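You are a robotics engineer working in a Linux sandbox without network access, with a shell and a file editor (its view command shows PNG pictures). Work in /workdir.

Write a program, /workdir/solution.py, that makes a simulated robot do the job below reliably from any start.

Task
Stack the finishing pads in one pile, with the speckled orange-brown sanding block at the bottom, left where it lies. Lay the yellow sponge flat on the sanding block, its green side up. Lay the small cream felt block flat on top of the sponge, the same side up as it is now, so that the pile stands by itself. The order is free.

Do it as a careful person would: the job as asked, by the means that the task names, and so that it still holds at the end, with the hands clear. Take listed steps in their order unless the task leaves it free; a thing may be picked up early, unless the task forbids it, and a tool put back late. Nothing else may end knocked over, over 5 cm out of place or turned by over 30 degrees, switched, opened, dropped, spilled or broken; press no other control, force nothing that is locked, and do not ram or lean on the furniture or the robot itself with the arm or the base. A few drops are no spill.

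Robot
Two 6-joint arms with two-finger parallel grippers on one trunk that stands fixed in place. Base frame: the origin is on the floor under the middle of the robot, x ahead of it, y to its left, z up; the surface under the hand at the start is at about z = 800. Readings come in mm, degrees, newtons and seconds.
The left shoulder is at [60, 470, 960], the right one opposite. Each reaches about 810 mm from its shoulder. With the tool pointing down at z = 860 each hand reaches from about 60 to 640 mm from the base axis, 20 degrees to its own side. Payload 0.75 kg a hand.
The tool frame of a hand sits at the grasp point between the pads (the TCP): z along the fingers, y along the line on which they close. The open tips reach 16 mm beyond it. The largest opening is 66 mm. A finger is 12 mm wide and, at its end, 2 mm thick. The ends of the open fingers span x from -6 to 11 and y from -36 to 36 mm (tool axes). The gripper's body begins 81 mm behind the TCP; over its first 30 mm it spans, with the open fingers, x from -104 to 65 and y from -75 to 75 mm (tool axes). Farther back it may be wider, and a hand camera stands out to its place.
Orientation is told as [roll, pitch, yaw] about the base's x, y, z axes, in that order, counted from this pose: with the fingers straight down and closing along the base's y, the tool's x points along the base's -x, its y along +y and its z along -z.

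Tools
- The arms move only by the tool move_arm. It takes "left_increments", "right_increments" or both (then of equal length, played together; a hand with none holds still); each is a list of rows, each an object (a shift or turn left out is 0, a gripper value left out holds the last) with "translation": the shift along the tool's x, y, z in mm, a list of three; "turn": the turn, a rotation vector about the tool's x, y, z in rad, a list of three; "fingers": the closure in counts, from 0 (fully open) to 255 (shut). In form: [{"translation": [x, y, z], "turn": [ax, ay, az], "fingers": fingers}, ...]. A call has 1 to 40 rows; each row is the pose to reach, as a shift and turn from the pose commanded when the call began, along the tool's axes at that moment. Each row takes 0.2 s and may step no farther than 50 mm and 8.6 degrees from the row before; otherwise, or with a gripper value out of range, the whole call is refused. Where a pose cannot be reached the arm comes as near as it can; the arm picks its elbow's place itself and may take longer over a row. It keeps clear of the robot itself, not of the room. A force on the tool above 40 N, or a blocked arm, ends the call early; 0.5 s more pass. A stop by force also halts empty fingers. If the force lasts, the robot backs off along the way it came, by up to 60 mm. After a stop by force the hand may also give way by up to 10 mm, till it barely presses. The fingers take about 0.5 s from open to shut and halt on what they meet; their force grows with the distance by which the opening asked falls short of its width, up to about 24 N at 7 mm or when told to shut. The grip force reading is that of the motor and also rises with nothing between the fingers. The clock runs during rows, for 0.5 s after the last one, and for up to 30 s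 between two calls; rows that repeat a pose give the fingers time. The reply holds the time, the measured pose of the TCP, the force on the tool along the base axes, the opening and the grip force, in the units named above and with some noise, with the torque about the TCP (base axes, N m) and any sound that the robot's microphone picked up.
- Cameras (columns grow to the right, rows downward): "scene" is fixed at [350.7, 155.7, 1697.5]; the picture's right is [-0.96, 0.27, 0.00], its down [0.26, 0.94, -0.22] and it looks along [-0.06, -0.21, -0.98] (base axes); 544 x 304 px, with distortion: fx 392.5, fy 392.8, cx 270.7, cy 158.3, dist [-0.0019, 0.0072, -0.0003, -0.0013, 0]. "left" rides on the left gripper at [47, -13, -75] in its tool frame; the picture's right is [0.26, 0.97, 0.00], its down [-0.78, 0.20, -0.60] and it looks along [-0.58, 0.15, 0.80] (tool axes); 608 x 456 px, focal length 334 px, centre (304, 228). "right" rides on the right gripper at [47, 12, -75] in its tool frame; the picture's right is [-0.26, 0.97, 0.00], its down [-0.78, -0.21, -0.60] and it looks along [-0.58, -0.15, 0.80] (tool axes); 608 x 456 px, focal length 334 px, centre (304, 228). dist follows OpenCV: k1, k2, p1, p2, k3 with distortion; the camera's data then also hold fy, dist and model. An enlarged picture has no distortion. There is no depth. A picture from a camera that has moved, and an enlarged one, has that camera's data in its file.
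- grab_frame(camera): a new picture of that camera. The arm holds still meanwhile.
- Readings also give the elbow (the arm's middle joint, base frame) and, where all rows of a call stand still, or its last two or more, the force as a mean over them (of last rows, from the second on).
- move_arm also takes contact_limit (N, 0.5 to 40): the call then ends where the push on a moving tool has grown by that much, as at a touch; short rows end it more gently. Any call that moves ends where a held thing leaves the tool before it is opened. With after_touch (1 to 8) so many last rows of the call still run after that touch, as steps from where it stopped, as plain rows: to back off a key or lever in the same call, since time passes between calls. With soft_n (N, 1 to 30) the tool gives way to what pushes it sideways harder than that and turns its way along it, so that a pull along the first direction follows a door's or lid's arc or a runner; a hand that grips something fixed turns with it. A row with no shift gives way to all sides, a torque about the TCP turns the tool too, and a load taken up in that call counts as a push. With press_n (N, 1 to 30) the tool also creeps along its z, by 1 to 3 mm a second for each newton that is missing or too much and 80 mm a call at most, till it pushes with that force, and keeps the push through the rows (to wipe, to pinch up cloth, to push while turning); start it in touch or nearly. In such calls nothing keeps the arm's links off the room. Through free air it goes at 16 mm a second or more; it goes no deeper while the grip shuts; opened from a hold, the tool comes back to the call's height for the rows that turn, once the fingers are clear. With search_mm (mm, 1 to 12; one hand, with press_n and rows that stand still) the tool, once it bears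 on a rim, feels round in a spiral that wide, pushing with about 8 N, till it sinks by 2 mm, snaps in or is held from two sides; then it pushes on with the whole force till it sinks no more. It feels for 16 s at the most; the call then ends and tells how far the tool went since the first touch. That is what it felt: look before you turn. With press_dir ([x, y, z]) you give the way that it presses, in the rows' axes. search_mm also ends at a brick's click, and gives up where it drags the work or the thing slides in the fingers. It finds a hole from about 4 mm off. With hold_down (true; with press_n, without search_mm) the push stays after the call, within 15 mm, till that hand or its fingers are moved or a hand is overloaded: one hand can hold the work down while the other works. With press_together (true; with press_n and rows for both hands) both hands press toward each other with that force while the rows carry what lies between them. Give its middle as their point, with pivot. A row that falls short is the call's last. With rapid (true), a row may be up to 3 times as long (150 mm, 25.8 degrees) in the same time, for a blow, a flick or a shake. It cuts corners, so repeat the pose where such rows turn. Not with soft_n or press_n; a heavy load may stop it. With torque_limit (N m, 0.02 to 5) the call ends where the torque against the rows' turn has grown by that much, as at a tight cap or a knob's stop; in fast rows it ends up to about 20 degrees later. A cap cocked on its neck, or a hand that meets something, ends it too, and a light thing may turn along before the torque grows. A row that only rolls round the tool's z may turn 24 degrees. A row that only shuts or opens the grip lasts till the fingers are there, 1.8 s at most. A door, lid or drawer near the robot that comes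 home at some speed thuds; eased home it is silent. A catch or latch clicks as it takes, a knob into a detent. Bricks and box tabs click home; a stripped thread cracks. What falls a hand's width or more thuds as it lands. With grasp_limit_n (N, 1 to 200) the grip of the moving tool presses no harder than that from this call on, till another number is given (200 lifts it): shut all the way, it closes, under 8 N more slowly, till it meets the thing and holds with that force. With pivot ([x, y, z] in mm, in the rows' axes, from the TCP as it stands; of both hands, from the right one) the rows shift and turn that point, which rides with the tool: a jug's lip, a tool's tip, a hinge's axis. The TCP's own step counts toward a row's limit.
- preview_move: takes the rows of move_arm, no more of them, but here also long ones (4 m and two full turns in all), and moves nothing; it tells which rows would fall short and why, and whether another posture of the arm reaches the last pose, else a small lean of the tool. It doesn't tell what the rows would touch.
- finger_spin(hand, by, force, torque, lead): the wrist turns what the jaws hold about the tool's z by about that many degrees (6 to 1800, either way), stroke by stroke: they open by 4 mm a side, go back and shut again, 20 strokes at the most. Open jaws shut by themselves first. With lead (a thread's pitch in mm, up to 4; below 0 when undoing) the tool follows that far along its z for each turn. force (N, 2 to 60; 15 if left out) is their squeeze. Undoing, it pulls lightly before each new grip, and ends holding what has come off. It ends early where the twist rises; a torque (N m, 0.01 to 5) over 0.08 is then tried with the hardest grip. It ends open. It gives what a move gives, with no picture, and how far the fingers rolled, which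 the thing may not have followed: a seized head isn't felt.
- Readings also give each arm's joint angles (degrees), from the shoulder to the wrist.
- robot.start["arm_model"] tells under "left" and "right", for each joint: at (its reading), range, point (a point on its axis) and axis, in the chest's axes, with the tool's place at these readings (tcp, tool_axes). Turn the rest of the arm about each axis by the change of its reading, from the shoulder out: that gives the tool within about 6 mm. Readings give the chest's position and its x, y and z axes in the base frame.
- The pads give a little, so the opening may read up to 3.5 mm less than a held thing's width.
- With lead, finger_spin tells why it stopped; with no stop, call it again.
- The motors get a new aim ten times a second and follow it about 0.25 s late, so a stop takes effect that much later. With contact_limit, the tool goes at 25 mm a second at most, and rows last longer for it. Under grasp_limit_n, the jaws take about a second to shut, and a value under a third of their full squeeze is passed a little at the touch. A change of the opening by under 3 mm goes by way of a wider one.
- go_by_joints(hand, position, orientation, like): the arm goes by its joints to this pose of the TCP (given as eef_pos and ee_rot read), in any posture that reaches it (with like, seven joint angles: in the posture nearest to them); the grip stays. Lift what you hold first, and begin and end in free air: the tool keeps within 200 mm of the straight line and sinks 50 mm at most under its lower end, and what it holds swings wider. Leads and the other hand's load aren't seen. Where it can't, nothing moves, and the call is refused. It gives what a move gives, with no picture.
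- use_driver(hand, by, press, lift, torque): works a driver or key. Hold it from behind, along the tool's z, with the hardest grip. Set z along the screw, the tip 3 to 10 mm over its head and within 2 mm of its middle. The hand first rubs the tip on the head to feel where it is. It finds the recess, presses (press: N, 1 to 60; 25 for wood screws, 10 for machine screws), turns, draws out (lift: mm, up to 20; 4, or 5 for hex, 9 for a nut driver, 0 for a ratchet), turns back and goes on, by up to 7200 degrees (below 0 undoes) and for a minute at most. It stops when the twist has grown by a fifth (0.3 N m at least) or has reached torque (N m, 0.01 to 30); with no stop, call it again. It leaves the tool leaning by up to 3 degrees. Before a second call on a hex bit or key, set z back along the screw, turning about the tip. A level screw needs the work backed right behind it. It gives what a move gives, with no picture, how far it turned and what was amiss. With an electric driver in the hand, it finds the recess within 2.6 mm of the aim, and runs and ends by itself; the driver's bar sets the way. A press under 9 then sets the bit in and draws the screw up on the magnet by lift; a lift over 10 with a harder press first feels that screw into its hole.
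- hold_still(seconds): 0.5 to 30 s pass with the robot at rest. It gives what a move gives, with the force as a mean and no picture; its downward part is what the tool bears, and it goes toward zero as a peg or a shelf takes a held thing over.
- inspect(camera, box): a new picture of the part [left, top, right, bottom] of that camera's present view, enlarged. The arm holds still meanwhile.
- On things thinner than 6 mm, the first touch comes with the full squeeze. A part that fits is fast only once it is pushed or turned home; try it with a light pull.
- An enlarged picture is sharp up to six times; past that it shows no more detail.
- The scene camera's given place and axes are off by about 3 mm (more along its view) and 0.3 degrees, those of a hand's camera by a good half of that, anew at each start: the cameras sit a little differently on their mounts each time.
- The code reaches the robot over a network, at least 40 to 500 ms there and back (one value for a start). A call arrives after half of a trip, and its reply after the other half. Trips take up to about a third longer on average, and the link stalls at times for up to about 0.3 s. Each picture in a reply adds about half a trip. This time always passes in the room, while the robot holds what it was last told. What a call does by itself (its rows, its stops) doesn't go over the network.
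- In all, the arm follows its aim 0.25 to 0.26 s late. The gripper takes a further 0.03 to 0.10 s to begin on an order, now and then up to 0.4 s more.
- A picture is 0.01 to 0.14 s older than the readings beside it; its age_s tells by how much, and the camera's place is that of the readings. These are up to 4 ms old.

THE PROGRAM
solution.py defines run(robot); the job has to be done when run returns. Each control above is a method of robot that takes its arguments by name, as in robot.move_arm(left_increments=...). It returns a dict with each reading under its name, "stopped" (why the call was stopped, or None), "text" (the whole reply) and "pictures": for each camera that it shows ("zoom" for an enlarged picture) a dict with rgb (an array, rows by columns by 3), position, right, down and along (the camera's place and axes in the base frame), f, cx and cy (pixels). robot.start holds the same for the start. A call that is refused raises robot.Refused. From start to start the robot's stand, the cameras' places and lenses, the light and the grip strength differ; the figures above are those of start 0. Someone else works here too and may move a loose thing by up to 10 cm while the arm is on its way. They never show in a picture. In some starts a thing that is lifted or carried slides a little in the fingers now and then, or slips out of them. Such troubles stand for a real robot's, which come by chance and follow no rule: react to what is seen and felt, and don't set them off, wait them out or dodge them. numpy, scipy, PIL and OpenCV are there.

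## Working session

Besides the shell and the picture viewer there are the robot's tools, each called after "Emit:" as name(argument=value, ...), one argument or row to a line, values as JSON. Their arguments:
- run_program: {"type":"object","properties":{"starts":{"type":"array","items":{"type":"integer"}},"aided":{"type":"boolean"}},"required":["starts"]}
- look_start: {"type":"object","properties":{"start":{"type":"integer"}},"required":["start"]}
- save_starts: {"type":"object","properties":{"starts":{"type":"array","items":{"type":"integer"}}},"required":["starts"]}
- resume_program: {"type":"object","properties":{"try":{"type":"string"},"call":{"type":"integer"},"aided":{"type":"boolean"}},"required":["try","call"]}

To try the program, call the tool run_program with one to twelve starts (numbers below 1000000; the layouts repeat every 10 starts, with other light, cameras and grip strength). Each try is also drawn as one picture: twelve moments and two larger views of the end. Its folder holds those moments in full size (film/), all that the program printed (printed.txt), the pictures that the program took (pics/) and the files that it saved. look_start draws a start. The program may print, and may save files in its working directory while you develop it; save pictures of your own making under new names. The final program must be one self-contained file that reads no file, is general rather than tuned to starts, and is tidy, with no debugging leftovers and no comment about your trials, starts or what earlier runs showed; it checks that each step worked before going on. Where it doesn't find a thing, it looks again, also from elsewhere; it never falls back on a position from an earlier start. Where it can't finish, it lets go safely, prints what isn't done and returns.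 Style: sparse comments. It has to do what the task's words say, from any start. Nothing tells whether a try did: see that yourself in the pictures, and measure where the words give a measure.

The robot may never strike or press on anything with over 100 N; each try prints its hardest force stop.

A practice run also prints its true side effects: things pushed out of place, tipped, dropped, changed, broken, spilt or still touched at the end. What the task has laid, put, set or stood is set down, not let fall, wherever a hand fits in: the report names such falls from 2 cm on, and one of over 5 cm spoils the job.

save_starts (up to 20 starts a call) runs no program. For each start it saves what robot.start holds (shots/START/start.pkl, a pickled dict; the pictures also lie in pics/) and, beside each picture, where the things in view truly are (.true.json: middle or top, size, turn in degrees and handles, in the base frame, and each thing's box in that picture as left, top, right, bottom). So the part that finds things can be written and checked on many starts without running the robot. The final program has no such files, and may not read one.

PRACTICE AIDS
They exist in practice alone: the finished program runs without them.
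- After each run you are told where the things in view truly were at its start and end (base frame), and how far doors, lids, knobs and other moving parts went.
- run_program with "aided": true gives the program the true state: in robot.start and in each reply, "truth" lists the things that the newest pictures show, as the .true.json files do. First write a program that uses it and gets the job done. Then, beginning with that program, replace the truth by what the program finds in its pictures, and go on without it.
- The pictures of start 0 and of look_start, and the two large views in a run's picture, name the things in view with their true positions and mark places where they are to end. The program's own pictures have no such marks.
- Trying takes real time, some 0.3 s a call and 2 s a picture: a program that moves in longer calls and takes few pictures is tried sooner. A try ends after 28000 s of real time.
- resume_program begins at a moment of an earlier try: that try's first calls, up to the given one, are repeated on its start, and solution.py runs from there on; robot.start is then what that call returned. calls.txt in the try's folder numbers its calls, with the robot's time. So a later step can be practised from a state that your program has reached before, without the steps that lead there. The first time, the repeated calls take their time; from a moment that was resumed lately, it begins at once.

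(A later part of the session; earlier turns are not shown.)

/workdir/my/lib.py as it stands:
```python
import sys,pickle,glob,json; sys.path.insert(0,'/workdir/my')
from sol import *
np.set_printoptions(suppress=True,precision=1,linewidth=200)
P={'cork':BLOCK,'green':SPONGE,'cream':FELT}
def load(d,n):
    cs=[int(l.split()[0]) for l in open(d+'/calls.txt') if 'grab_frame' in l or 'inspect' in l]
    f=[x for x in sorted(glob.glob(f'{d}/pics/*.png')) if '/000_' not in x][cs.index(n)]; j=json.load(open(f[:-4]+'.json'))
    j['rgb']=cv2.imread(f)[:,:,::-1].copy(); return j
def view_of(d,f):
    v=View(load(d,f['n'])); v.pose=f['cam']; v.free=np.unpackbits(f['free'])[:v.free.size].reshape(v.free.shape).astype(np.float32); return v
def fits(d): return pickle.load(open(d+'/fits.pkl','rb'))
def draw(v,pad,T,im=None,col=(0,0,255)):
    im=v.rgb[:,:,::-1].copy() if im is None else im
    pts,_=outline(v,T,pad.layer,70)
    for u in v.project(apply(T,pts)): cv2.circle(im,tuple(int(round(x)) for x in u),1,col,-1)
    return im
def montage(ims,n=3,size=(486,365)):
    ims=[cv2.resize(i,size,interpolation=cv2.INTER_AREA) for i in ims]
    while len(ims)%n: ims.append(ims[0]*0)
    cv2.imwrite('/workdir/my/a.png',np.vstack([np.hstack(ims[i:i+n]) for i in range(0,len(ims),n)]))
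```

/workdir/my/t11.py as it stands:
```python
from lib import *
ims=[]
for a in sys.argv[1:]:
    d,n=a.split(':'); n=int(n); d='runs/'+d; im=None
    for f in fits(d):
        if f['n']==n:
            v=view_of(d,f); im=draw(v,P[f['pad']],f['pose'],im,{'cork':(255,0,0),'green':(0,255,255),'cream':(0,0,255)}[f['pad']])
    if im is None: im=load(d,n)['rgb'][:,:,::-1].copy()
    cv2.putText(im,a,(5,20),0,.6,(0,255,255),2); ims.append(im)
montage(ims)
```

Emit:
run_program(
  starts=[1,5,6,8,9,10,11,13,14,16],
  aided=true,
)

```text
start 1: the program ran to its end; ended at 191 s after 112 calls; force stops 0; side effects: none; picture: runs/018_start1/film.png
truly, at the start (base frame, mm): sponge middle [485.0, -230.0, 816.0]; sanding block middle [485.0, -50.0, 815.0], turned -90.0 degrees; hard felt polishing block middle [485.0, 130.0, 811.0], turned -90.0 degrees; battery pack middle [575.0, -456.0, 826.0], turned -90.0 degrees; pine scrap middle [640.0, -330.0, 809.0], turned -20.0 degrees; left long clamp screw handle middle [701.0, 182.0, 852.0], turned to 0.0 degrees (shut -3888.0, open 216.0); right long clamp screw handle middle [706.0, -127.0, 852.0], turned to -0.0 degrees (shut -3024.0, open 1080.0); left long clamp clutch tab middle [739.0, 217.0, 853.0], turned to -0.0 degrees (shut 0.0, open 9.0)
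truly, at the end (base frame, mm): sponge middle [485.0, -51.0, 846.0]; sanding block middle [485.0, -50.0, 815.0], turned -90.0 degrees; hard felt polishing block middle [483.0, -49.0, 873.0], turned -83.0 degrees; battery pack middle [575.0, -456.0, 826.0], turned -90.0 degrees; pine scrap middle [640.0, -330.0, 809.0], turned -20.0 degrees
truly, parts that move: left long clamp screw handle turns from -3888 (shut) to 216 (open) degrees: 0 at the start, 0 to 0 on the way, 0 at the end; right long clamp screw handle turns from -3024 (shut) to 1080 (open) degrees: -0 at the start, -0 to -0 on the way, -0 at the end; left long clamp clutch tab turns from 0 (shut) to 9 (open) degrees: -0 at the start, -0 to -0 on the way, -0 at the end; driver trigger slides from 0 (shut) to 8 (open) mm: -0 at the start, -0 to -0 on the way, -0 at the end; right long clamp clutch tab turns from 0 (shut) to 9 (open) degrees: -0 at the start, -0 to -0 on the way, -0 at the end; right long clamp sliding jaw slides from 68 (shut) to 1000 (open) mm: 871.4 at the start, 871.4 to 871.4 on the way, 871.4 at the end; right long clamp swivel pad slides from -21 (shut) to 8 (open) mm: -0 at the start, -0 to -0 on the way, -0 at the end; left long clamp sliding jaw slides from 68 (shut) to 1000 (open) mm: 876.5 at the start, 876.5 to 876.5 on the way, 876.5 at the end
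fault drop sponge 0.62
Trying again: injected drop.
The pile stands.

start 5: the program ran to its end; ended at 134 s after 80 calls; force stops 0; side effects: none; picture: runs/018_start5/film.png
truly, at the start (base frame, mm): sponge middle [435.0, -230.0, 816.0]; sanding block middle [435.0, -50.0, 815.0], turned -90.0 degrees; hard felt polishing block middle [435.0, 130.0, 811.0], turned -90.0 degrees; battery pack middle [525.0, -456.0, 826.0], turned -90.0 degrees; pine scrap middle [590.0, -330.0, 809.0], turned -20.0 degrees; left long clamp screw handle middle [651.0, 182.0, 852.0], turned to 0.0 degrees (shut -3888.0, open 216.0); right long clamp screw handle middle [656.0, -127.0, 852.0], turned to -0.0 degrees (shut -3024.0, open 1080.0); cordless driver middle [618.0, -460.0, 826.0], turned -90.0 degrees; driver trigger middle [625.0, -472.0, 826.0], slid to -0.0 (shut 0.0, open 8.0); right long clamp clutch tab middle [700.0, -177.0, 853.0], turned to -0.0 degrees (shut 0.0, open 9.0); left long clamp clutch tab middle [689.0, 217.0, 853.0], turned to -0.0 degrees (shut 0.0, open 9.0); right long clamp sliding jaw middle [715.0, -191.0, 853.0], slid to 871.4 (shut 68.0, open 1000.0); left long clamp sliding jaw middle [704.0, 234.0, 853.0], slid to 876.5 (shut 68.0, open 1000.0); left long clamp swivel pad middle [758.0, 176.0, 852.0], slid to 0.0 (shut -27.0, open 2.0); driver chuck middle [665.0, -540.0, 826.0], turned to 0.0 degrees (shut 0.0, open 360.0)
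truly, at the end (base frame, mm): sponge middle [434.0, -48.0, 846.0]; sanding block middle [435.0, -50.0, 815.0], turned -90.0 degrees; hard felt polishing block middle [435.0, -45.0, 873.0], turned -90.0 degrees; battery pack middle [525.0, -456.0, 826.0], turned -90.0 degrees; pine scrap middle [590.0, -330.0, 809.0], turned -20.0 degrees; driver trigger middle [625.0, -472.0, 826.0], slid to -0.0 (shut 0.0, open 8.0); cordless driver middle [618.0, -460.0, 826.0], turned -90.0 degrees; left long clamp screw handle middle [651.0, 182.0, 852.0], turned to 0.0 degrees (shut -3888.0, open 216.0)
truly, parts that move: left long clamp screw handle turns from -3888 (shut) to 216 (open) degrees: 0 at the start, 0 to 0 on the way, 0 at the end; right long clamp screw handle turns from -3024 (shut) to 1080 (open) degrees: -0 at the start, -0 to -0 on the way, -0 at the end; driver trigger slides from 0 (shut) to 8 (open) mm: -0 at the start, -0 to -0 on the way, -0 at the end; right long clamp clutch tab turns from 0 (shut) to 9 (open) degrees: -0 at the start, -0 to -0 on the way, -0 at the end; left long clamp clutch tab turns from 0 (shut) to 9 (open) degrees: -0 at the start, -0 to -0 on the way, -0 at the end; right long clamp sliding jaw slides from 68 (shut) to 1000 (open) mm: 871.4 at the start, 871.4 to 871.4 on the way, 871.4 at the end; left long clamp sliding jaw slides from 68 (shut) to 1000 (open) mm: 876.5 at the start, 876.5 to 876.5 on the way, 876.5 at the end; left long clamp swivel pad slides from -27 (shut) to 2 (open) mm: 0 at the start, 0 to 0 on the way, 0 at the end
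fault move sponge (40, -60, 40)
Trying again: the sponge slips in the fingers.
The pile stands.

start 6: the program ran to its end; ended at 115 s after 62 calls; force stops 0; side effects: none; picture: runs/018_start6/film.png
truly, at the start (base frame, mm): sponge middle [435.0, -180.0, 816.0]; sanding block middle [435.0, 0.0, 815.0], turned -90.0 degrees; hard felt polishing block middle [435.0, 180.0, 811.0], turned -90.0 degrees; battery pack middle [525.0, -406.0, 826.0], turned -90.0 degrees; pine scrap middle [590.0, -280.0, 809.0], turned -20.0 degrees; left long clamp screw handle middle [651.0, 232.0, 852.0], turned to 0.0 degrees (shut -3888.0, open 216.0); right long clamp screw handle middle [656.0, -77.0, 852.0], turned to -0.0 degrees (shut -3024.0, open 1080.0); cordless driver middle [618.0, -410.0, 826.0], turned -90.0 degrees; driver trigger middle [624.0, -422.0, 826.0], slid to -0.0 (shut 0.0, open 8.0); right long clamp clutch tab middle [700.0, -127.0, 853.0], turned to -0.0 degrees (shut 0.0, open 9.0); right long clamp sliding jaw middle [715.0, -142.0, 853.0], slid to 871.4 (shut 68.0, open 1000.0); left long clamp clutch tab middle [689.0, 267.0, 853.0], turned to -0.0 degrees (shut 0.0, open 9.0); left long clamp sliding jaw middle [704.0, 284.0, 853.0], slid to 876.5 (shut 68.0, open 1000.0)
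truly, at the end (base frame, mm): sponge middle [435.0, 0.0, 846.0]; sanding block middle [435.0, 0.0, 815.0], turned -90.0 degrees; hard felt polishing block middle [433.0, 0.0, 873.0], turned -91.0 degrees; battery pack middle [525.0, -406.0, 826.0], turned -90.0 degrees; pine scrap middle [590.0, -280.0, 809.0], turned -20.0 degrees; driver trigger middle [624.0, -422.0, 826.0], slid to -0.0 (shut 0.0, open 8.0); cordless driver middle [618.0, -410.0, 826.0], turned -90.0 degrees; pine block with screws middle [555.0, -650.0, 819.0], turned -90.0 degrees; driver chuck middle [665.0, -491.0, 826.0], turned to 0.0 degrees (shut 0.0, open 360.0)
truly, parts that move: left long clamp screw handle turns from -3888 (shut) to 216 (open) degrees: 0 at the start, 0 to 0 on the way, 0 at the end; right long clamp screw handle turns from -3024 (shut) to 1080 (open) degrees: -0 at the start, -0 to -0 on the way, -0 at the end; driver trigger slides from 0 (shut) to 8 (open) mm: -0 at the start, -0 to -0 on the way, -0 at the end; right long clamp clutch tab turns from 0 (shut) to 9 (open) degrees: -0 at the start, -0 to -0 on the way, -0 at the end; right long clamp sliding jaw slides from 68 (shut) to 1000 (open) mm: 871.4 at the start, 871.4 to 871.4 on the way, 871.4 at the end; left long clamp clutch tab turns from 0 (shut) to 9 (open) degrees: -0 at the start, -0 to -0 on the way, -0 at the end; left long clamp sliding jaw slides from 68 (shut) to 1000 (open) mm: 876.5 at the start, 876.5 to 876.5 on the way, 876.5 at the end; driver chuck turns from 0 (shut) to 360 (open) degrees: 0 at the start, 0 to 0 on the way, 0 at the end
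fault short sponge 0
Trying again: the right arm fell short.
The pile stands.

start 8: the program ran to its end; ended at 133 s after 85 calls; force stops 0; side effects: none; picture: runs/018_start8/film.png
truly, at the start (base frame, mm): sponge middle [435.0, -230.0, 816.0]; sanding block middle [435.0, -50.0, 815.0], turned -90.0 degrees; hard felt polishing block middle [435.0, 130.0, 811.0], turned -90.0 degrees; pine scrap middle [590.0, -330.0, 809.0], turned -20.0 degrees; battery pack middle [525.0, -456.0, 826.0], turned -90.0 degrees; right long clamp screw handle middle [656.0, -127.0, 852.0], turned to -0.0 degrees (shut -3024.0, open 1080.0); left long clamp screw handle middle [651.0, 182.0, 852.0], turned to 0.0 degrees (shut -3888.0, open 216.0); right long clamp clutch tab middle [700.0, -177.0, 853.0], turned to -0.0 degrees (shut 0.0, open 9.0); cordless driver middle [618.0, -460.0, 826.0], turned -90.0 degrees; right long clamp sliding jaw middle [715.0, -191.0, 853.0], slid to 871.4 (shut 68.0, open 1000.0); left long clamp clutch tab middle [689.0, 217.0, 853.0], turned to -0.0 degrees (shut 0.0, open 9.0); left long clamp sliding jaw middle [704.0, 234.0, 853.0], slid to 876.5 (shut 68.0, open 1000.0); right long clamp swivel pad middle [762.0, -135.0, 852.0], slid to -0.0 (shut -21.0, open 8.0); near cross clamp sliding jaw middle [779.0, -228.0, 837.0], slid to 458.2 (shut 68.0, open 1000.0); near cross clamp clutch tab middle [795.0, -243.0, 837.0], turned to -0.0 degrees (shut 0.0, open 9.0); left long clamp swivel pad middle [758.0, 176.0, 852.0], slid to 0.0 (shut -27.0, open 2.0)
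truly, at the end (base frame, mm): sponge middle [435.0, -50.0, 846.0]; sanding block middle [435.0, -50.0, 815.0], turned -90.0 degrees; hard felt polishing block middle [434.0, -49.0, 873.0], turned -91.0 degrees; battery pack middle [525.0, -456.0, 826.0], turned -90.0 degrees; pine scrap middle [590.0, -330.0, 809.0], turned -20.0 degrees; cordless driver middle [618.0, -460.0, 826.0], turned -90.0 degrees; left long clamp screw handle middle [651.0, 182.0, 852.0], turned to 0.0 degrees (shut -3888.0, open 216.0)
truly, parts that move: right long clamp screw handle turns from -3024 (shut) to 1080 (open) degrees: -0 at the start, -0 to -0 on the way, -0 at the end; left long clamp screw handle turns from -3888 (shut) to 216 (open) degrees: 0 at the start, 0 to 0 on the way, 0 at the end; right long clamp clutch tab turns from 0 (shut) to 9 (open) degrees: -0 at the start, -0 to -0 on the way, -0 at the end; right long clamp sliding jaw slides from 68 (shut) to 1000 (open) mm: 871.4 at the start, 871.4 to 871.4 on the way, 871.4 at the end; left long clamp clutch tab turns from 0 (shut) to 9 (open) degrees: -0 at the start, -0 to -0 on the way, -0 at the end; left long clamp sliding jaw slides from 68 (shut) to 1000 (open) mm: 876.5 at the start, 876.5 to 876.5 on the way, 876.5 at the end; right long clamp swivel pad slides from -21 (shut) to 8 (open) mm: -0 at the start, -0 to -0 on the way, -0 at the end; near cross clamp sliding jaw slides from 68 (shut) to 1000 (open) mm: 458.2 at the start, 458.2 to 458.2 on the way, 458.2 at the end
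fault stop felt block 0
Trying again: stopped in row 5 (left hand): the force on the tool changed by as much as was asked; the commanded pose now lies on the row's line, as far along as the tool got.
The pile stands.

start 9: the program ran to its end; ended at 255 s after 145 calls; force stops 0; side effects: none; picture: runs/018_start9/film.png
truly, at the start (base frame, mm): sponge middle [435.0, -180.0, 816.0]; sanding block middle [435.0, 0.0, 815.0], turned -90.0 degrees; hard felt polishing block middle [435.0, 180.0, 811.0], turned -90.0 degrees; battery pack middle [525.0, -406.0, 826.0], turned -90.0 degrees; pine scrap middle [590.0, -280.0, 809.0], turned -20.0 degrees; right long clamp screw handle middle [656.0, -77.0, 852.0], turned to -0.0 degrees (shut -3024.0, open 1080.0); cordless driver middle [618.0, -410.0, 826.0], turned -90.0 degrees; driver trigger middle [624.0, -422.0, 826.0], slid to -0.0 (shut 0.0, open 8.0); right long clamp clutch tab middle [700.0, -127.0, 853.0], turned to -0.0 degrees (shut 0.0, open 9.0); right long clamp sliding jaw middle [715.0, -142.0, 853.0], slid to 871.4 (shut 68.0, open 1000.0)
truly, at the end (base frame, mm): sponge middle [436.0, 0.0, 846.0]; sanding block middle [434.0, 1.0, 815.0], turned -90.0 degrees; hard felt polishing block middle [431.0, 0.0, 873.0], turned -91.0 degrees; battery pack middle [525.0, -406.0, 826.0], turned -90.0 degrees; pine scrap middle [590.0, -280.0, 809.0], turned -20.0 degrees; driver trigger middle [624.0, -422.0, 826.0], slid to -0.0 (shut 0.0, open 8.0); cordless driver middle [618.0, -410.0, 826.0], turned -90.0 degrees; pine block with screws middle [555.0, -650.0, 819.0], turned -90.0 degrees
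truly, parts that move: right long clamp screw handle turns from -3024 (shut) to 1080 (open) degrees: -0 at the start, -0 to -0 on the way, -0 at the end; driver trigger slides from 0 (shut) to 8 (open) mm: -0 at the start, -0 to -0 on the way, -0 at the end; right long clamp clutch tab turns from 0 (shut) to 9 (open) degrees: -0 at the start, -0 to -0 on the way, -0 at the end; right long clamp sliding jaw slides from 68 (shut) to 1000 (open) mm: 871.4 at the start, 871.4 to 871.4 on the way, 871.4 at the end; left long clamp screw handle turns from -3888 (shut) to 216 (open) degrees: 0 at the start, 0 to 0 on the way, 0 at the end; left long clamp clutch tab turns from 0 (shut) to 9 (open) degrees: -0 at the start, -0 to -0 on the way, -0 at the end; right long clamp swivel pad slides from -21 (shut) to 8 (open) mm: -0 at the start, -0 to -0 on the way, -0 at the end; left long clamp sliding jaw slides from 68 (shut) to 1000 (open) mm: 876.5 at the start, 876.5 to 876.5 on the way, 876.5 at the end
fault drop sponge 0.5
Trying again: injected drop.
Trying again: the sponge slips in the fingers.
The pile stands.

start 10: the program ran to its end; ended at 527 s after 205 calls; force stops 0; side effects: sponge tipped; felt pad tipped; picture: runs/018_start10/film.png
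truly, at the start (base frame, mm): sponge middle [435.0, -180.0, 816.0]; sanding block middle [435.0, 0.0, 815.0], turned -90.0 degrees; hard felt polishing block middle [435.0, 180.0, 811.0], turned -90.0 degrees; pine scrap middle [590.0, -280.0, 809.0], turned -20.0 degrees; battery pack middle [525.0, -406.0, 826.0], turned -90.0 degrees; right long clamp screw handle middle [656.0, -77.0, 852.0], turned to -0.0 degrees (shut -3024.0, open 1080.0); right long clamp clutch tab middle [700.0, -127.0, 853.0], turned to -0.0 degrees (shut 0.0, open 9.0); cordless driver middle [618.0, -410.0, 826.0], turned -90.0 degrees; driver trigger middle [624.0, -422.0, 826.0], slid to -0.0 (shut 0.0, open 8.0); right long clamp sliding jaw middle [715.0, -142.0, 853.0], slid to 871.4 (shut 68.0, open 1000.0); left long clamp screw handle middle [651.0, 232.0, 852.0], turned to 0.0 degrees (shut -3888.0, open 216.0)
truly, at the end (base frame, mm): sponge middle [572.0, -43.0, 816.0]; sanding block middle [445.0, -2.0, 815.0], turned -87.0 degrees; hard felt polishing block middle [495.0, 131.0, 835.0], turned 60.0 degrees; battery pack middle [525.0, -406.0, 826.0], turned -90.0 degrees; cordless driver middle [618.0, -410.0, 826.0], turned -90.0 degrees; left long clamp screw handle middle [651.0, 232.0, 852.0], turned to 0.0 degrees (shut -3888.0, open 216.0); pine block with screws middle [555.0, -650.0, 819.0], turned -90.0 degrees
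truly, parts that move: right long clamp screw handle turns from -3024 (shut) to 1080 (open) degrees: -0 at the start, -0 to -0 on the way, -0 at the end; right long clamp clutch tab turns from 0 (shut) to 9 (open) degrees: -0 at the start, -0 to -0 on the way, -0 at the end; driver trigger slides from 0 (shut) to 8 (open) mm: -0 at the start, -0 to -0 on the way, -0 at the end; right long clamp sliding jaw slides from 68 (shut) to 1000 (open) mm: 871.4 at the start, 871.4 to 871.4 on the way, 871.4 at the end; left long clamp screw handle turns from -3888 (shut) to 216 (open) degrees: 0 at the start, 0 to 0 on the way, 0 at the end; left long clamp clutch tab turns from 0 (shut) to 9 (open) degrees: -0 at the start, -0 to -0 on the way, -0 at the end; right long clamp swivel pad slides from -21 (shut) to 8 (open) mm: -0 at the start, -0 to -0 on the way, -0 at the end; left long clamp sliding jaw slides from 68 (shut) to 1000 (open) mm: 876.5 at the start, 876.5 to 876.5 on the way, 876.5 at the end
fault drop felt block 0.85
Trying again: injected drop.
Trying again: the sponge is not in sight.
Trying again: the sponge is not in sight.
Trying again: the sponge is not in sight.
Trying again: the sponge is not in sight.
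Trying again: the sponge is not in sight.
Trying again: the sponge is not in sight.
Trying again: the sponge is not in sight.
Trying again: the sponge is not in sight.
Trying again: the sponge is not in sight.
Trying again: the sponge is not in sight.
Not done: the sponge is not known to lie on the sanding block.
Not done: the felt block is not known to lie on the sponge.

start 11: the program ran to its end; ended at 165 s after 88 calls; force stops 0; side effects: none; picture: runs/018_start11/film.png
truly, at the start (base frame, mm): sponge middle [485.0, -230.0, 816.0]; sanding block middle [485.0, -50.0, 815.0], turned -90.0 degrees; hard felt polishing block middle [485.0, 130.0, 811.0], turned -90.0 degrees; left long clamp screw handle middle [701.0, 182.0, 852.0], turned to 0.0 degrees (shut -3888.0, open 216.0); battery pack middle [575.0, -456.0, 826.0], turned -90.0 degrees; right long clamp screw handle middle [706.0, -127.0, 852.0], turned to -0.0 degrees (shut -3024.0, open 1080.0); pine scrap middle [640.0, -330.0, 809.0], turned -20.0 degrees; left long clamp clutch tab middle [739.0, 217.0, 853.0], turned to -0.0 degrees (shut 0.0, open 9.0)
truly, at the end (base frame, mm): sponge middle [485.0, -50.0, 846.0]; sanding block middle [485.0, -50.0, 815.0], turned -90.0 degrees; hard felt polishing block middle [481.0, -51.0, 873.0], turned -83.0 degrees; battery pack middle [575.0, -456.0, 826.0], turned -90.0 degrees; pine scrap middle [640.0, -330.0, 809.0], turned -20.0 degrees
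truly, parts that move: left long clamp screw handle turns from -3888 (shut) to 216 (open) degrees: 0 at the start, 0 to 0 on the way, 0 at the end; right long clamp screw handle turns from -3024 (shut) to 1080 (open) degrees: -0 at the start, -0 to -0 on the way, -0 at the end; left long clamp clutch tab turns from 0 (shut) to 9 (open) degrees: -0 at the start, -0 to -0 on the way, -0 at the end; driver trigger slides from 0 (shut) to 8 (open) mm: -0 at the start, -0 to -0 on the way, -0 at the end; right long clamp clutch tab turns from 0 (shut) to 9 (open) degrees: -0 at the start, -0 to -0 on the way, -0 at the end; right long clamp sliding jaw slides from 68 (shut) to 1000 (open) mm: 871.4 at the start, 871.4 to 871.4 on the way, 871.4 at the end; right long clamp swivel pad slides from -21 (shut) to 8 (open) mm: -0 at the start, -0 to -0 on the way, -0 at the end; near cross clamp sliding jaw slides from 68 (shut) to 1000 (open) mm: 458.2 at the start, 458.2 to 458.2 on the way, 458.2 at the end
fault move sponge (-50, 40, -50)
Trying again: the sponge has been moved.
The pile stands.

start 13: the program ran to its end; ended at 170 s after 94 calls; force stops 0; side effects: none; picture: runs/018_start13/film.png
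truly, at the start (base frame, mm): sponge middle [435.0, -180.0, 816.0]; sanding block middle [435.0, 0.0, 815.0], turned -90.0 degrees; hard felt polishing block middle [435.0, 180.0, 811.0], turned -90.0 degrees; left long clamp screw handle middle [651.0, 232.0, 852.0], turned to 0.0 degrees (shut -3888.0, open 216.0); right long clamp screw handle middle [656.0, -77.0, 852.0], turned to -0.0 degrees (shut -3024.0, open 1080.0); left long clamp clutch tab middle [689.0, 267.0, 853.0], turned to -0.0 degrees (shut 0.0, open 9.0); left long clamp sliding jaw middle [704.0, 284.0, 853.0], slid to 876.5 (shut 68.0, open 1000.0); right long clamp clutch tab middle [700.0, -127.0, 853.0], turned to -0.0 degrees (shut 0.0, open 9.0); pine scrap middle [590.0, -280.0, 809.0], turned -20.0 degrees
truly, at the end (base frame, mm): sponge middle [441.0, -3.0, 846.0]; sanding block middle [435.0, 0.0, 815.0], turned -90.0 degrees; hard felt polishing block middle [438.0, 1.0, 873.0], turned 141.0 degrees; battery pack middle [525.0, -406.0, 826.0], turned -90.0 degrees; pine scrap middle [590.0, -280.0, 809.0], turned -20.0 degrees; driver trigger middle [625.0, -422.0, 826.0], slid to -0.0 (shut 0.0, open 8.0); cordless driver middle [618.0, -410.0, 826.0], turned -90.0 degrees; left long clamp screw handle middle [651.0, 232.0, 852.0], turned to -0.0 degrees (shut -3888.0, open 216.0); left long clamp clutch tab middle [689.0, 267.0, 853.0], turned to -0.0 degrees (shut 0.0, open 9.0)
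truly, parts that move: left long clamp screw handle turns from -3888 (shut) to 216 (open) degrees: 0 at the start, 0 to 0 on the way, -0 at the end; right long clamp screw handle turns from -3024 (shut) to 1080 (open) degrees: -0 at the start, -0 to -0 on the way, -0 at the end; left long clamp clutch tab turns from 0 (shut) to 9 (open) degrees: -0 at the start, -0 to -0 on the way, -0 at the end; left long clamp sliding jaw slides from 68 (shut) to 1000 (open) mm: 876.5 at the start, 876.5 to 876.5 on the way, 876.5 at the end; right long clamp clutch tab turns from 0 (shut) to 9 (open) degrees: -0 at the start, -0 to -0 on the way, -0 at the end; brass screw turns from -1800 (shut) to 2520 (open) degrees: 0 at the start, 0 to 0 on the way, 0 at the end; driver trigger slides from 0 (shut) to 8 (open) mm: -0 at the start, -0 to -0 on the way, -0 at the end; right long clamp sliding jaw slides from 68 (shut) to 1000 (open) mm: 871.4 at the start, 871.4 to 871.4 on the way, 871.4 at the end
fault move felt block (90, -30, -45)
Trying again: the felt block has been moved.
The pile stands.

start 14: the program ran to its end; ended at 193 s after 88 calls; force stops 0; side effects: none; picture: runs/018_start14/film.png
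truly, at the start (base frame, mm): sponge middle [485.0, -230.0, 816.0]; sanding block middle [485.0, -50.0, 815.0], turned -90.0 degrees; hard felt polishing block middle [485.0, 130.0, 811.0], turned -90.0 degrees; battery pack middle [575.0, -456.0, 826.0], turned -90.0 degrees; pine scrap middle [640.0, -330.0, 809.0], turned -20.0 degrees; right long clamp screw handle middle [706.0, -127.0, 852.0], turned to -0.0 degrees (shut -3024.0, open 1080.0)
truly, at the end (base frame, mm): sponge middle [486.0, -49.0, 846.0]; sanding block middle [485.0, -50.0, 815.0], turned -90.0 degrees; hard felt polishing block middle [490.0, -49.0, 873.0], turned -82.0 degrees
truly, parts that move: right long clamp screw handle turns from -3024 (shut) to 1080 (open) degrees: -0 at the start, -0 to -0 on the way, -0 at the end; driver trigger slides from 0 (shut) to 8 (open) mm: -0 at the start, -0 to -0 on the way, -0 at the end; right long clamp clutch tab turns from 0 (shut) to 9 (open) degrees: -0 at the start, -0 to -0 on the way, -0 at the end; right long clamp sliding jaw slides from 68 (shut) to 1000 (open) mm: 871.4 at the start, 871.4 to 871.4 on the way, 871.4 at the end; right long clamp swivel pad slides from -21 (shut) to 8 (open) mm: -0 at the start, -0 to -0 on the way, -0 at the end; near cross clamp sliding jaw slides from 68 (shut) to 1000 (open) mm: 458.2 at the start, 458.2 to 458.2 on the way, 458.2 at the end; near cross clamp clutch tab turns from 0 (shut) to 9 (open) degrees: -0 at the start, -0 to -0 on the way, -0 at the end; driver chuck turns from 0 (shut) to 360 (open) degrees: 0 at the start, 0 to 0 on the way, 0 at the end
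fault move sponge (60, 0, 90)
Trying again: the sponge has been moved.
The pile stands.

start 16: the program ran to its end; ended at 143 s after 88 calls; force stops 0; side effects: none; picture: runs/018_start16/film.png
truly, at the start (base frame, mm): sponge middle [435.0, -180.0, 816.0]; sanding block middle [435.0, 0.0, 815.0], turned -90.0 degrees; hard felt polishing block middle [435.0, 180.0, 811.0], turned -90.0 degrees; left long clamp screw handle middle [651.0, 232.0, 852.0], turned to 0.0 degrees (shut -3888.0, open 216.0); right long clamp screw handle middle [656.0, -77.0, 852.0], turned to -0.0 degrees (shut -3024.0, open 1080.0); left long clamp clutch tab middle [689.0, 267.0, 853.0], turned to -0.0 degrees (shut 0.0, open 9.0); right long clamp clutch tab middle [700.0, -127.0, 853.0], turned to -0.0 degrees (shut 0.0, open 9.0); left long clamp sliding jaw middle [704.0, 284.0, 853.0], slid to 876.5 (shut 68.0, open 1000.0)
truly, at the end (base frame, mm): sponge middle [437.0, -1.0, 846.0]; sanding block middle [435.0, 0.0, 815.0], turned -90.0 degrees; hard felt polishing block middle [436.0, 3.0, 873.0], turned -90.0 degrees; battery pack middle [525.0, -406.0, 826.0], turned -90.0 degrees; pine scrap middle [590.0, -280.0, 809.0], turned -20.0 degrees; driver trigger middle [624.0, -422.0, 826.0], slid to -0.0 (shut 0.0, open 8.0); cordless driver middle [618.0, -410.0, 826.0], turned -90.0 degrees; left long clamp screw handle middle [651.0, 232.0, 852.0], turned to 0.0 degrees (shut -3888.0, open 216.0); pine block with screws middle [555.0, -650.0, 819.0], turned -90.0 degrees; driver chuck middle [665.0, -491.0, 826.0], turned to 0.0 degrees (shut 0.0, open 360.0)
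truly, parts that move: left long clamp screw handle turns from -3888 (shut) to 216 (open) degrees: 0 at the start, 0 to 0 on the way, 0 at the end; right long clamp screw handle turns from -3024 (shut) to 1080 (open) degrees: -0 at the start, -0 to -0 on the way, -0 at the end; left long clamp clutch tab turns from 0 (shut) to 9 (open) degrees: -0 at the start, -0 to -0 on the way, -0 at the end; right long clamp clutch tab turns from 0 (shut) to 9 (open) degrees: -0 at the start, -0 to -0 on the way, -0 at the end; left long clamp sliding jaw slides from 68 (shut) to 1000 (open) mm: 876.5 at the start, 876.5 to 876.5 on the way, 876.5 at the end; driver trigger slides from 0 (shut) to 8 (open) mm: -0 at the start, -0 to -0 on the way, -0 at the end; driver chuck turns from 0 (shut) to 360 (open) degrees: 0 at the start, 0 to 0 on the way, 0 at the end; right long clamp sliding jaw slides from 68 (shut) to 1000 (open) mm: 871.4 at the start, 871.4 to 871.4 on the way, 871.4 at the end
fault drop sponge 0.72
Trying again: injected drop.
The pile stands.
```

```bash
cd /workdir && cut -c1-190 runs/018_start10/out.txt | awk '$1>40 && $1<90' | grep -v -E "search|find_near .*m0\.[0-5]"; python3 my/t11.py $(grep grab runs/018_start10/calls.txt | awk '$1>44 && $1<82 {printf "018_start10:%s ", $1}' | cut -d' ' -f1-12)
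```

```text
 41  86.9 approach cream m0.99 s1.00 c0.86 at [431. 177. 808.] d [-0.2 -0.5 -0.1] [-0.1  0.1 -0.1] err [-4. -3. -3.]
 43  89.8 approach cream m0.94 s1.00 c0.72 at [431. 177. 809.] d [ 0.1 -0.2  0.2] [ 0.1  0.3 -0. ] err [-4. -3. -2.]
 46  95.9       truth hard f [433.0, 179.0, 833.0] -90.0 0 []
 47  95.9       truth hard f [433.0, 178.0, 834.0] -90.0 0 []
 47  95.9 track    cream m0.88 s0.77 c0.56 at [430. 176. 832.] d [ 0.8 -0.2  0.4] [0.1 0.2 0.1] err [-3. -2. -2.]
 48 101.1       truth hard f [437.0, 33.0, 892.0] -90.0 1 []
 48 101.1    miss left move [0.5 2.7 0.9] [ 0.4 -0.4 -0. ] stretch 525
 48 101.1 INJECT drop
 49 103.0       truth hard f [437.0, 33.0, 873.0] -90.0 0 []
 50 105.1       truth sponge [572.0, -43.0, 816.0]   [829, 803, 815, 803]
 50 105.1       truth sandin [445.0, -2.0, 815.0] -87.0 0 []
 50 105.1       truth hard f [495.0, 131.0, 835.0] 60.0 90 []
 51 105.1 track    cream m0.43 s0.48 c0.30 at [431.  26. 903.] d [-3.   0.5 10.4] [ 0.  -1.6 -0.1] err [ -64. -105.   68.]
 54 111.8    miss left release [ 1.  -0.2  2. ] [ 0.1  0.  -0.1] stretch 538
 54 111.8 SAY Trying again: injected drop.
 69 152.3 SAY Trying again: the sponge is not in sight.
 84 194.0 SAY Trying again: the sponge is not in sight.
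```

View /workdir/my/a.png

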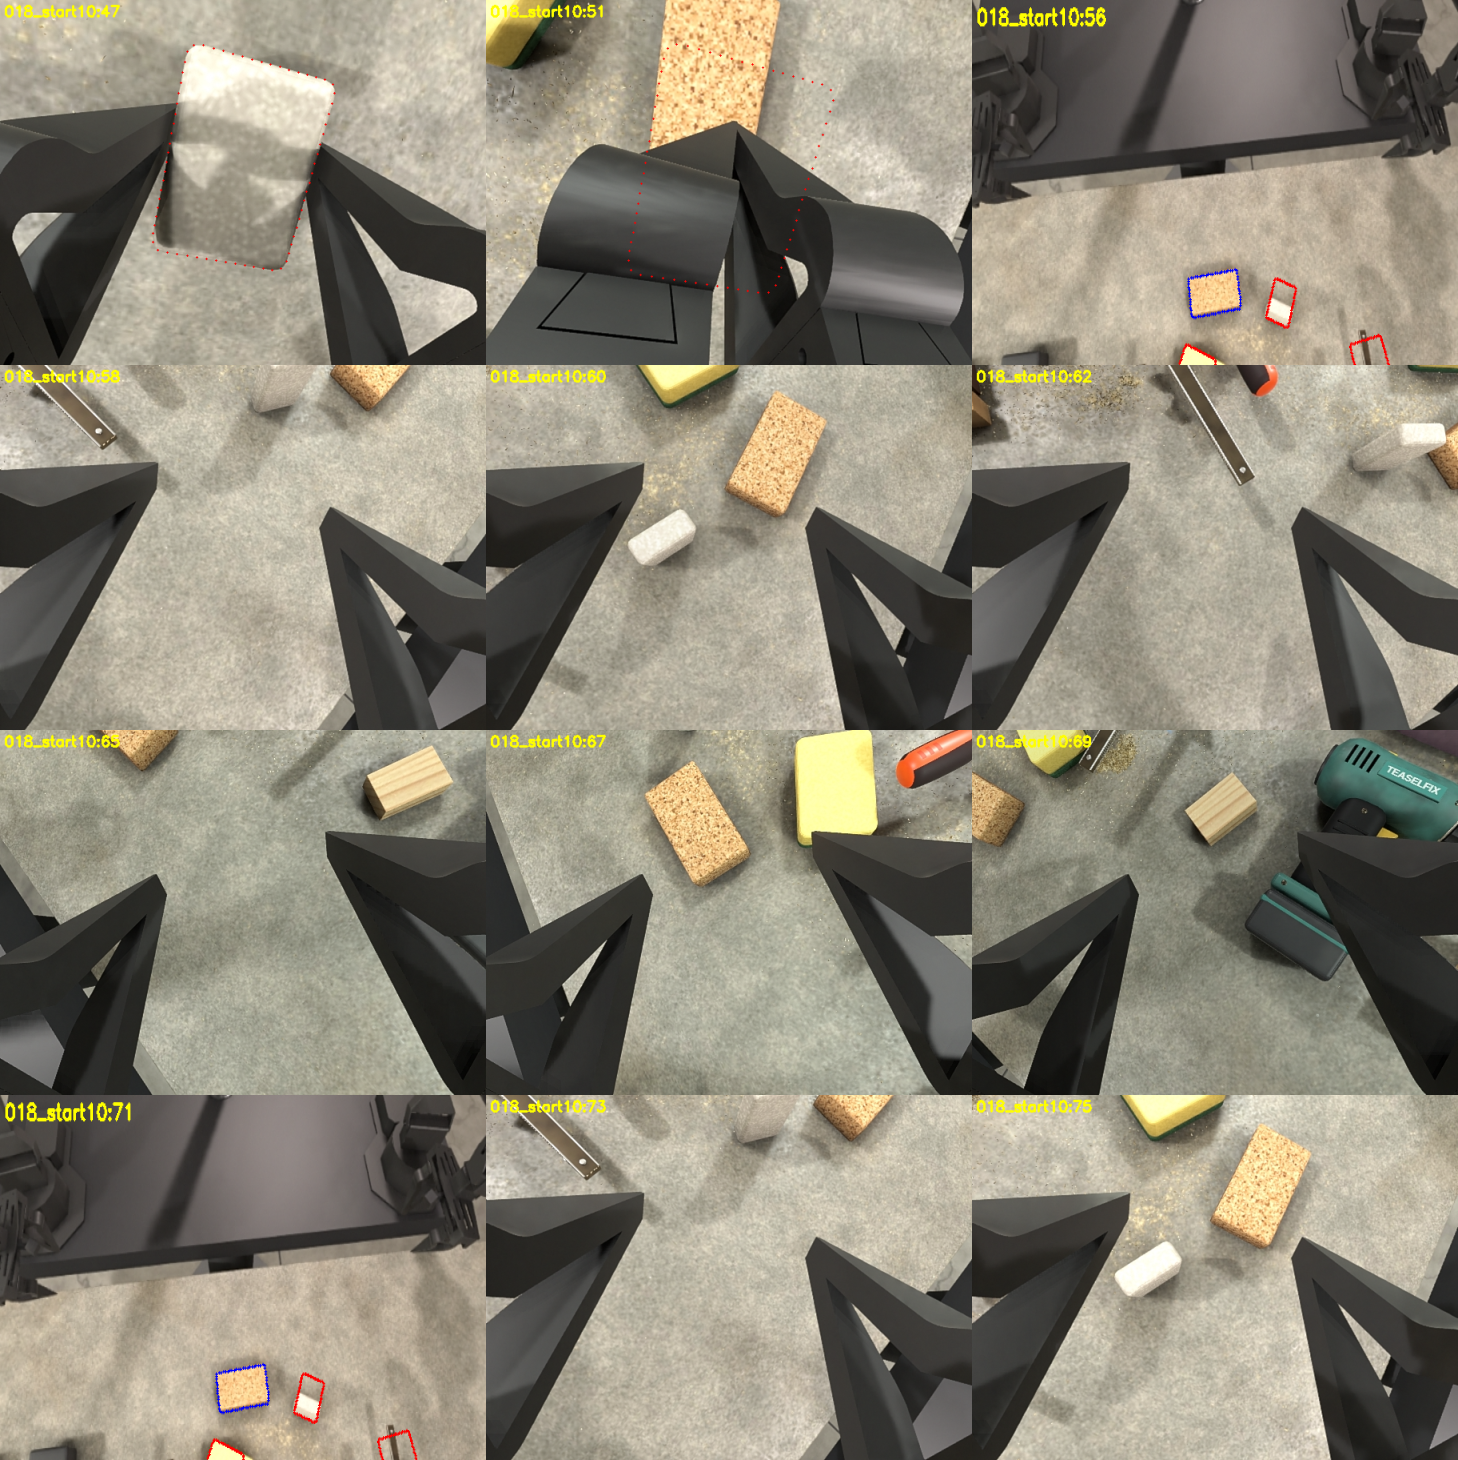

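```bash
cd /workdir && cut -c1-190 runs/018_start5/out.txt | awk '$1>7 && $1<24'; echo; cut -c1-190 runs/018_start9/out.txt | awk '$1>19 && $1<115' | grep -v -E "search|find_near|twist"
```

```text
  8  26.1    miss right approach [ 1.3 -0.9  2.5] [0.2 0.1 0.3] stretch 478
  9  26.1 approach green m1.00 s0.76 c1.00 at [ 434. -236.  815.] d [-1.5 -0.4 -0.8] [ 0.1 -0.2 -0.5] err [-1. -6. -1.]
 11  28.2 approach green m0.97 s0.54 c1.00 at [ 434. -236.  816.] d [ 0.4 -0.5  1.5] [ 0.2  0.2 -0.1] err [-1. -6.  0.]
 15  33.8 track    green m0.97 s0.68 c1.00 at [ 434. -236.  816.] d [  1.8   0.4 -22.8] [-0.3 -1.  -1.1] err [-1. -6. -0.]
 16  33.8 track    green m0.97 s0.69 c1.00 at [ 434. -236.  815.] d [-0.1  0.  -0.4] [0.3 0.5 0. ] err [-1. -6. -1.]
 17  35.4       truth sponge [435.0, -233.0, 821.0]   [815, 828, 828, 814]
 17  35.4    miss right move [-0.6 -1.4 -2.1] [-0.1  0.1  0.2] stretch 486
 18  36.8       truth sponge [435.0, -230.0, 818.0]   [808, 829, 829, 808]
 19  38.1       truth sponge [435.0, -231.0, 816.0]   [803, 803, 829, 803]
 20  40.1    miss right release [1.7 0.8 2.1] [-0.2 -0.4  0.2] stretch 479
 21  42.1 SAY Trying again: the sponge slips in the fingers.
 22  43.8    miss right park [ 1.2 -1.5  0.8] [-0.1 -0.1 -0.1] stretch 498

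 20  35.7       truth sponge [433.0, -92.0, 860.0]   [871, 874, 849, 872]
 20  35.7 INJECT drop
 21  37.0       truth sponge [433.0, -96.0, 831.0]   [827, 836, 836, 827]
 24  39.8 track    green m0.38 s0.37 c0.60 at [428. -74. 858.] d [ 3.4  3.7 -2.4] [-0.1 -7.  -3.9] err [-5. 22. 27.]
 27  45.2 SAY Trying again: injected drop.
 30  50.8 plan right 28 50 [429.  -3. 846.] yaw 42 stretch 565
 38  73.8 plan right 28 50 [ 389. -183.  816.] yaw 90 stretch 415
 43  86.3    miss right approach [ 1.5 -0.8 -1.5] [-0.3  0.   0.2] stretch 455
 44  86.3 approach green m0.99 s0.72 c1.00 at [434. -99. 829.] d [-4.5 -0.4  0.9] [-0.1  0.6 -0.4] err [ 1. -3. -2.]
 45  88.2    miss right approach [-0.6  1.9  1.3] [-0.1 -0.  -0.1] stretch 458
 46  88.2 approach green m0.99 s0.55 c1.00 at [433. -99. 830.] d [0.3 0.5 0.6] [-0.1  0.7  0.1] err [ 0. -3. -1.]
 47  90.7    miss right move [-1.  -1.5 -1.9] [ 0.3 -0.3  0.4] stretch 449
 48  92.7       truth sponge [432.0, -98.0, 832.0]   [827, 837, 837, 827]
 49  94.8       truth sponge [434.0, -92.0, 842.0]   [822, 863, 863, 822]
 49  94.8    miss right move [3.2 1.3 2.1] [-0.2  0.3 -0.1] stretch 452
 50  94.8 track    green m0.97 s0.71 c1.00 at [434. -94. 841.] d [ -2.3   0.2 -14.3] [ -0.6 -19.6   0.1] err [ 0. -2. -1.]
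 51  94.8 track    green m0.98 s0.71 c1.00 at [434. -94. 841.] d [-0.1 -0.  -0.2] [-0.  0. -0.] err [ 0. -2. -1.]
 52  98.0       truth sponge [433.0, -101.0, 844.0]   [854, 858, 859, 855]
 52  98.0    miss right move [-1.6  0.8  3.5] [-0.   0.3 -0.2] stretch 541
 53 100.2       truth sponge [432.0, -101.0, 831.0]   [827, 834, 835, 827]
 53 100.2       truth sandin [434.0, 1.0, 815.0] -90.0 0 []
 53 100.2    miss right move [-1.3 -1.6 -2.7] [ 0.4 -0.5  0. ] stretch 491
 56 105.5 SAY Trying again: the sponge slips in the fingers.
 59 111.0 plan right 28 50 [429.  -3. 846.] yaw 42 stretch 567
 67 134.3 plan right 28 50 [ 389. -183.  816.] yaw 90 stretch 411
 73 146.3 approach green m1.00 s0.73 c1.00 at [ 432. -104.  828.] d [-4.1 -1.2  1.3] [-0.   0.5 -0. ] err [-0. -3. -2.]
 74 148.2    miss right approach [0.9 2.1 0.3] [-0.1  0.1 -0.1] stretch 458
 75 148.2 approach green m1.00 s0.54 c1.00 at [ 432. -103.  829.] d [0.7 0.1 0.5] [-0.   0.6  0.1] err [-0. -2. -1.]
 77 152.6       truth sponge [431.0, -102.0, 830.0]   [827, 833, 833, 827]
 78 154.2       truth sponge [431.0, -101.0, 849.0]   [840, 857, 858, 841]
 79 154.2 track    green m0.95 s0.42 c1.00 at [ 431. -104.  847.] d [-1.4  0.2 -5.3] [-0.2 -4.5  0.2] err [ 0. -3. -2.]
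 80 157.7       truth sponge [387.0, -183.0, 850.0]   [848, 852, 852, 848]
 80 157.7    miss right move [-2.  -0.3 -0.5] [-0.1  0.3  0. ] stretch 413
 81 159.9       truth sponge [389.0, -184.0, 823.0]   [828, 820, 819, 828]
 82 159.9 track    green m0.97 s0.57 c1.00 at [ 388. -185.  823.] d [-1.   0.1 -5.9] [ 0.1 -7.7 -0.1] err [-1. -1. -0.]
 83 162.0       truth sponge [389.0, -182.0, 819.0]   [829, 811, 810, 828]
 83 162.0    miss right move [-0.2  2.   1.1] [-0.  -0.1 -0.1] stretch 428
 84 163.3       truth sponge [389.0, -180.0, 816.0]   [829, 829, 829, 817]
 87 169.2    miss right park [1.2 1.  1.3] [-0.2  0.1  0. ] stretch 468
 89 172.4 plan right 28 50 [429.  -3. 846.] yaw 90 stretch 568
 98 188.4    miss right approach [0.9 2.3 1.8] [-0.1  0.2 -0.1] stretch 419
 99 188.4 approach green m1.00 s0.74 c1.00 at [ 389. -180.  815.] d [-1.2  0.3 -0. ] [ 0.  -0.3 -0.1] err [ 0. -0. -1.]
101 190.5 approach green m1.00 s0.55 c1.00 at [ 390. -181.  815.] d [-0.6 -0.6  0.7] [0.  0.1 0. ] err [ 1. -1. -1.]
103 194.9       truth sponge [387.0, -183.0, 816.0]   [829, 829, 829, 829]
104 196.4       truth sponge [389.0, -183.0, 837.0]   [848, 851, 825, 848]
105 196.4 track    green m1.00 s0.39 c1.00 at [ 388. -184.  836.] d [-2.   0.2 -1. ] [-0.  -0.9  0.2] err [-1. -1. -1.]
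106 200.3       truth sponge [433.0, -22.0, 860.0]   [871, 873, 873, 871]
106 200.3    miss right move [-1.6  1.5 -0.2] [ 0.1 -0.5 -0.1] stretch 550
107 200.3 track    green m1.00 s0.40 c1.00 at [432. -19. 860.] d [ 0.1  0.  -0.1] [ 0.  -0.3  0.1] err [-1.  3.  0.]
107 200.3 aim      cork  m1.00 s0.32 c1.00 at [434.   4. 817.] d [ 0.6  0.3 -0.4] [-0.   0.1  0.1] err [-0.  3.  2.]
108 202.4       truth sponge [435.0, 2.0, 855.0]   [867, 868, 868, 866]
109 202.4 track    green m1.00 s0.40 c1.00 at [433.   4. 856.] d [ 0. -0.  0.] [ 0.  0. -0.] err [-2.  2.  1.]
110 204.1       truth sponge [436.0, 0.0, 846.0]   [859, 859, 859, 859]
110 204.1    miss right move [ 1.3 -1.5 -1.5] [-0.3 -0.3  0.2] stretch 565
112 207.3    miss right release [-1.4  0.7  1.8] [0.  0.1 0.2] stretch 576
```

```bash
cd /workdir && for s in 1 6 8 10 11 13 14 16; do echo $s $(grep -E "track +green" runs/018_start$s/out.txt | sed -E 's/.* d (\[[^]]*\] \[[^]]*\]).*/\1 |/'); done; sed -n 11,16p runs/018_start5/calls.txt; sed -n 11,16p runs/017_start5/calls.txt; python3 my/t11.py 017_start5:9 017_start5:11 017_start5:15 018_start5:9 018_start5:11 018_start5:15
```

```text
1 [-0.3 0.5 -1.2] [-0.2 -0.6 -0. ] | [ 9.2 1.4 -3.8] [ -1. -27.8 2.3] | [-0.6 0.2 -1.2] [-0.1 -0.6 0.4] | [ 0.1 0. -0.1] [ 0. -0.8 -0.2] | [-0.2 0.4 -1.5] [-0.2 -0.5 0.1] | [-0.2 0. -0.1] [-0.1 -0.2 0. ] | [-0. -0. 0.] [-0.1 0. -0. ] |
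6 [ 0.3 0.2 -1.6] [-0.1 -0.6 0.5] | [-0.2 0. -0.1] [-0.1 -0.1 0.1] | [-0. -0. 0.] [-0.1 0.1 -0. ] |
8 [-0.5 0. -1.7] [-0. -1.3 0.8] | [-0.1 0. -0.2] [0.1 0.2 0. ] | [-0. 0. 0.] [ 0.1 0.1 -0. ] |
10 [-0.6 0.1 -1.6] [-0.1 -0.4 0.6] | [-0.2 0. -0.1] [-0.1 0. 0. ] | [0. 0. 0.] [-0. 0. 0.] |
11 [ 0.2 0.6 -1.9] [-0.1 -1.2 -0.6] | [ 0. 0.4 -0.1] [ 0.1 -0.3 -0.5] | [-0.3 0.6 -2.1] [-0.1 -1. -0.2] | [ 0. 0.7 -0.1] [ 0. 0.1 -1.3] | [ 0. -0. -0.] [ 0. -0.1 -0. ] |
13 [-1. 0.6 -1.4] [-0.1 -0.8 0. ] | [-0.2 0. -0.1] [-0.1 0.2 -0. ] | [ 0. -0. 0.] [-0. -0. -0.] |
14 [-0.5 0.1 -1.9] [-0. -1.8 0.1] | [0.1 0.6 0.1] [ 0.1 -0.6 -0.7] | [-1.6 -0.4 -1.8] [ 0. -1.8 1. ] | [ 0. 0.6 -0.1] [ 0. 0. -0.7] | [ 0. -0. -0.] [ 0. -0.1 -0.1] |
16 [ 0.3 0.7 -1.5] [-0.1 -0.2 -0.3] | [ -0.7 -0. -13.8] [-0.8 0.7 -1.5] | [ 0.2 0.3 -1.3] [-0.1 -0.4 0.5] | [-0.2 0. -0. ] [-0.1 -0.1 0. ] | [0. 0. 0.] [-0.1 0. -0. ] |
11 28.3 s grab_frame
12 30.3 s move_arm
13 31.7 s move_arm
14 33.8 s move_arm
15 33.8 s grab_frame
16 34.0 s grab_frame
11 28.1 s grab_frame
12 30.2 s move_arm
13 31.5 s move_arm
14 33.1 s move_arm
15 33.2 s grab_frame
16 36.4 s move_arm
```

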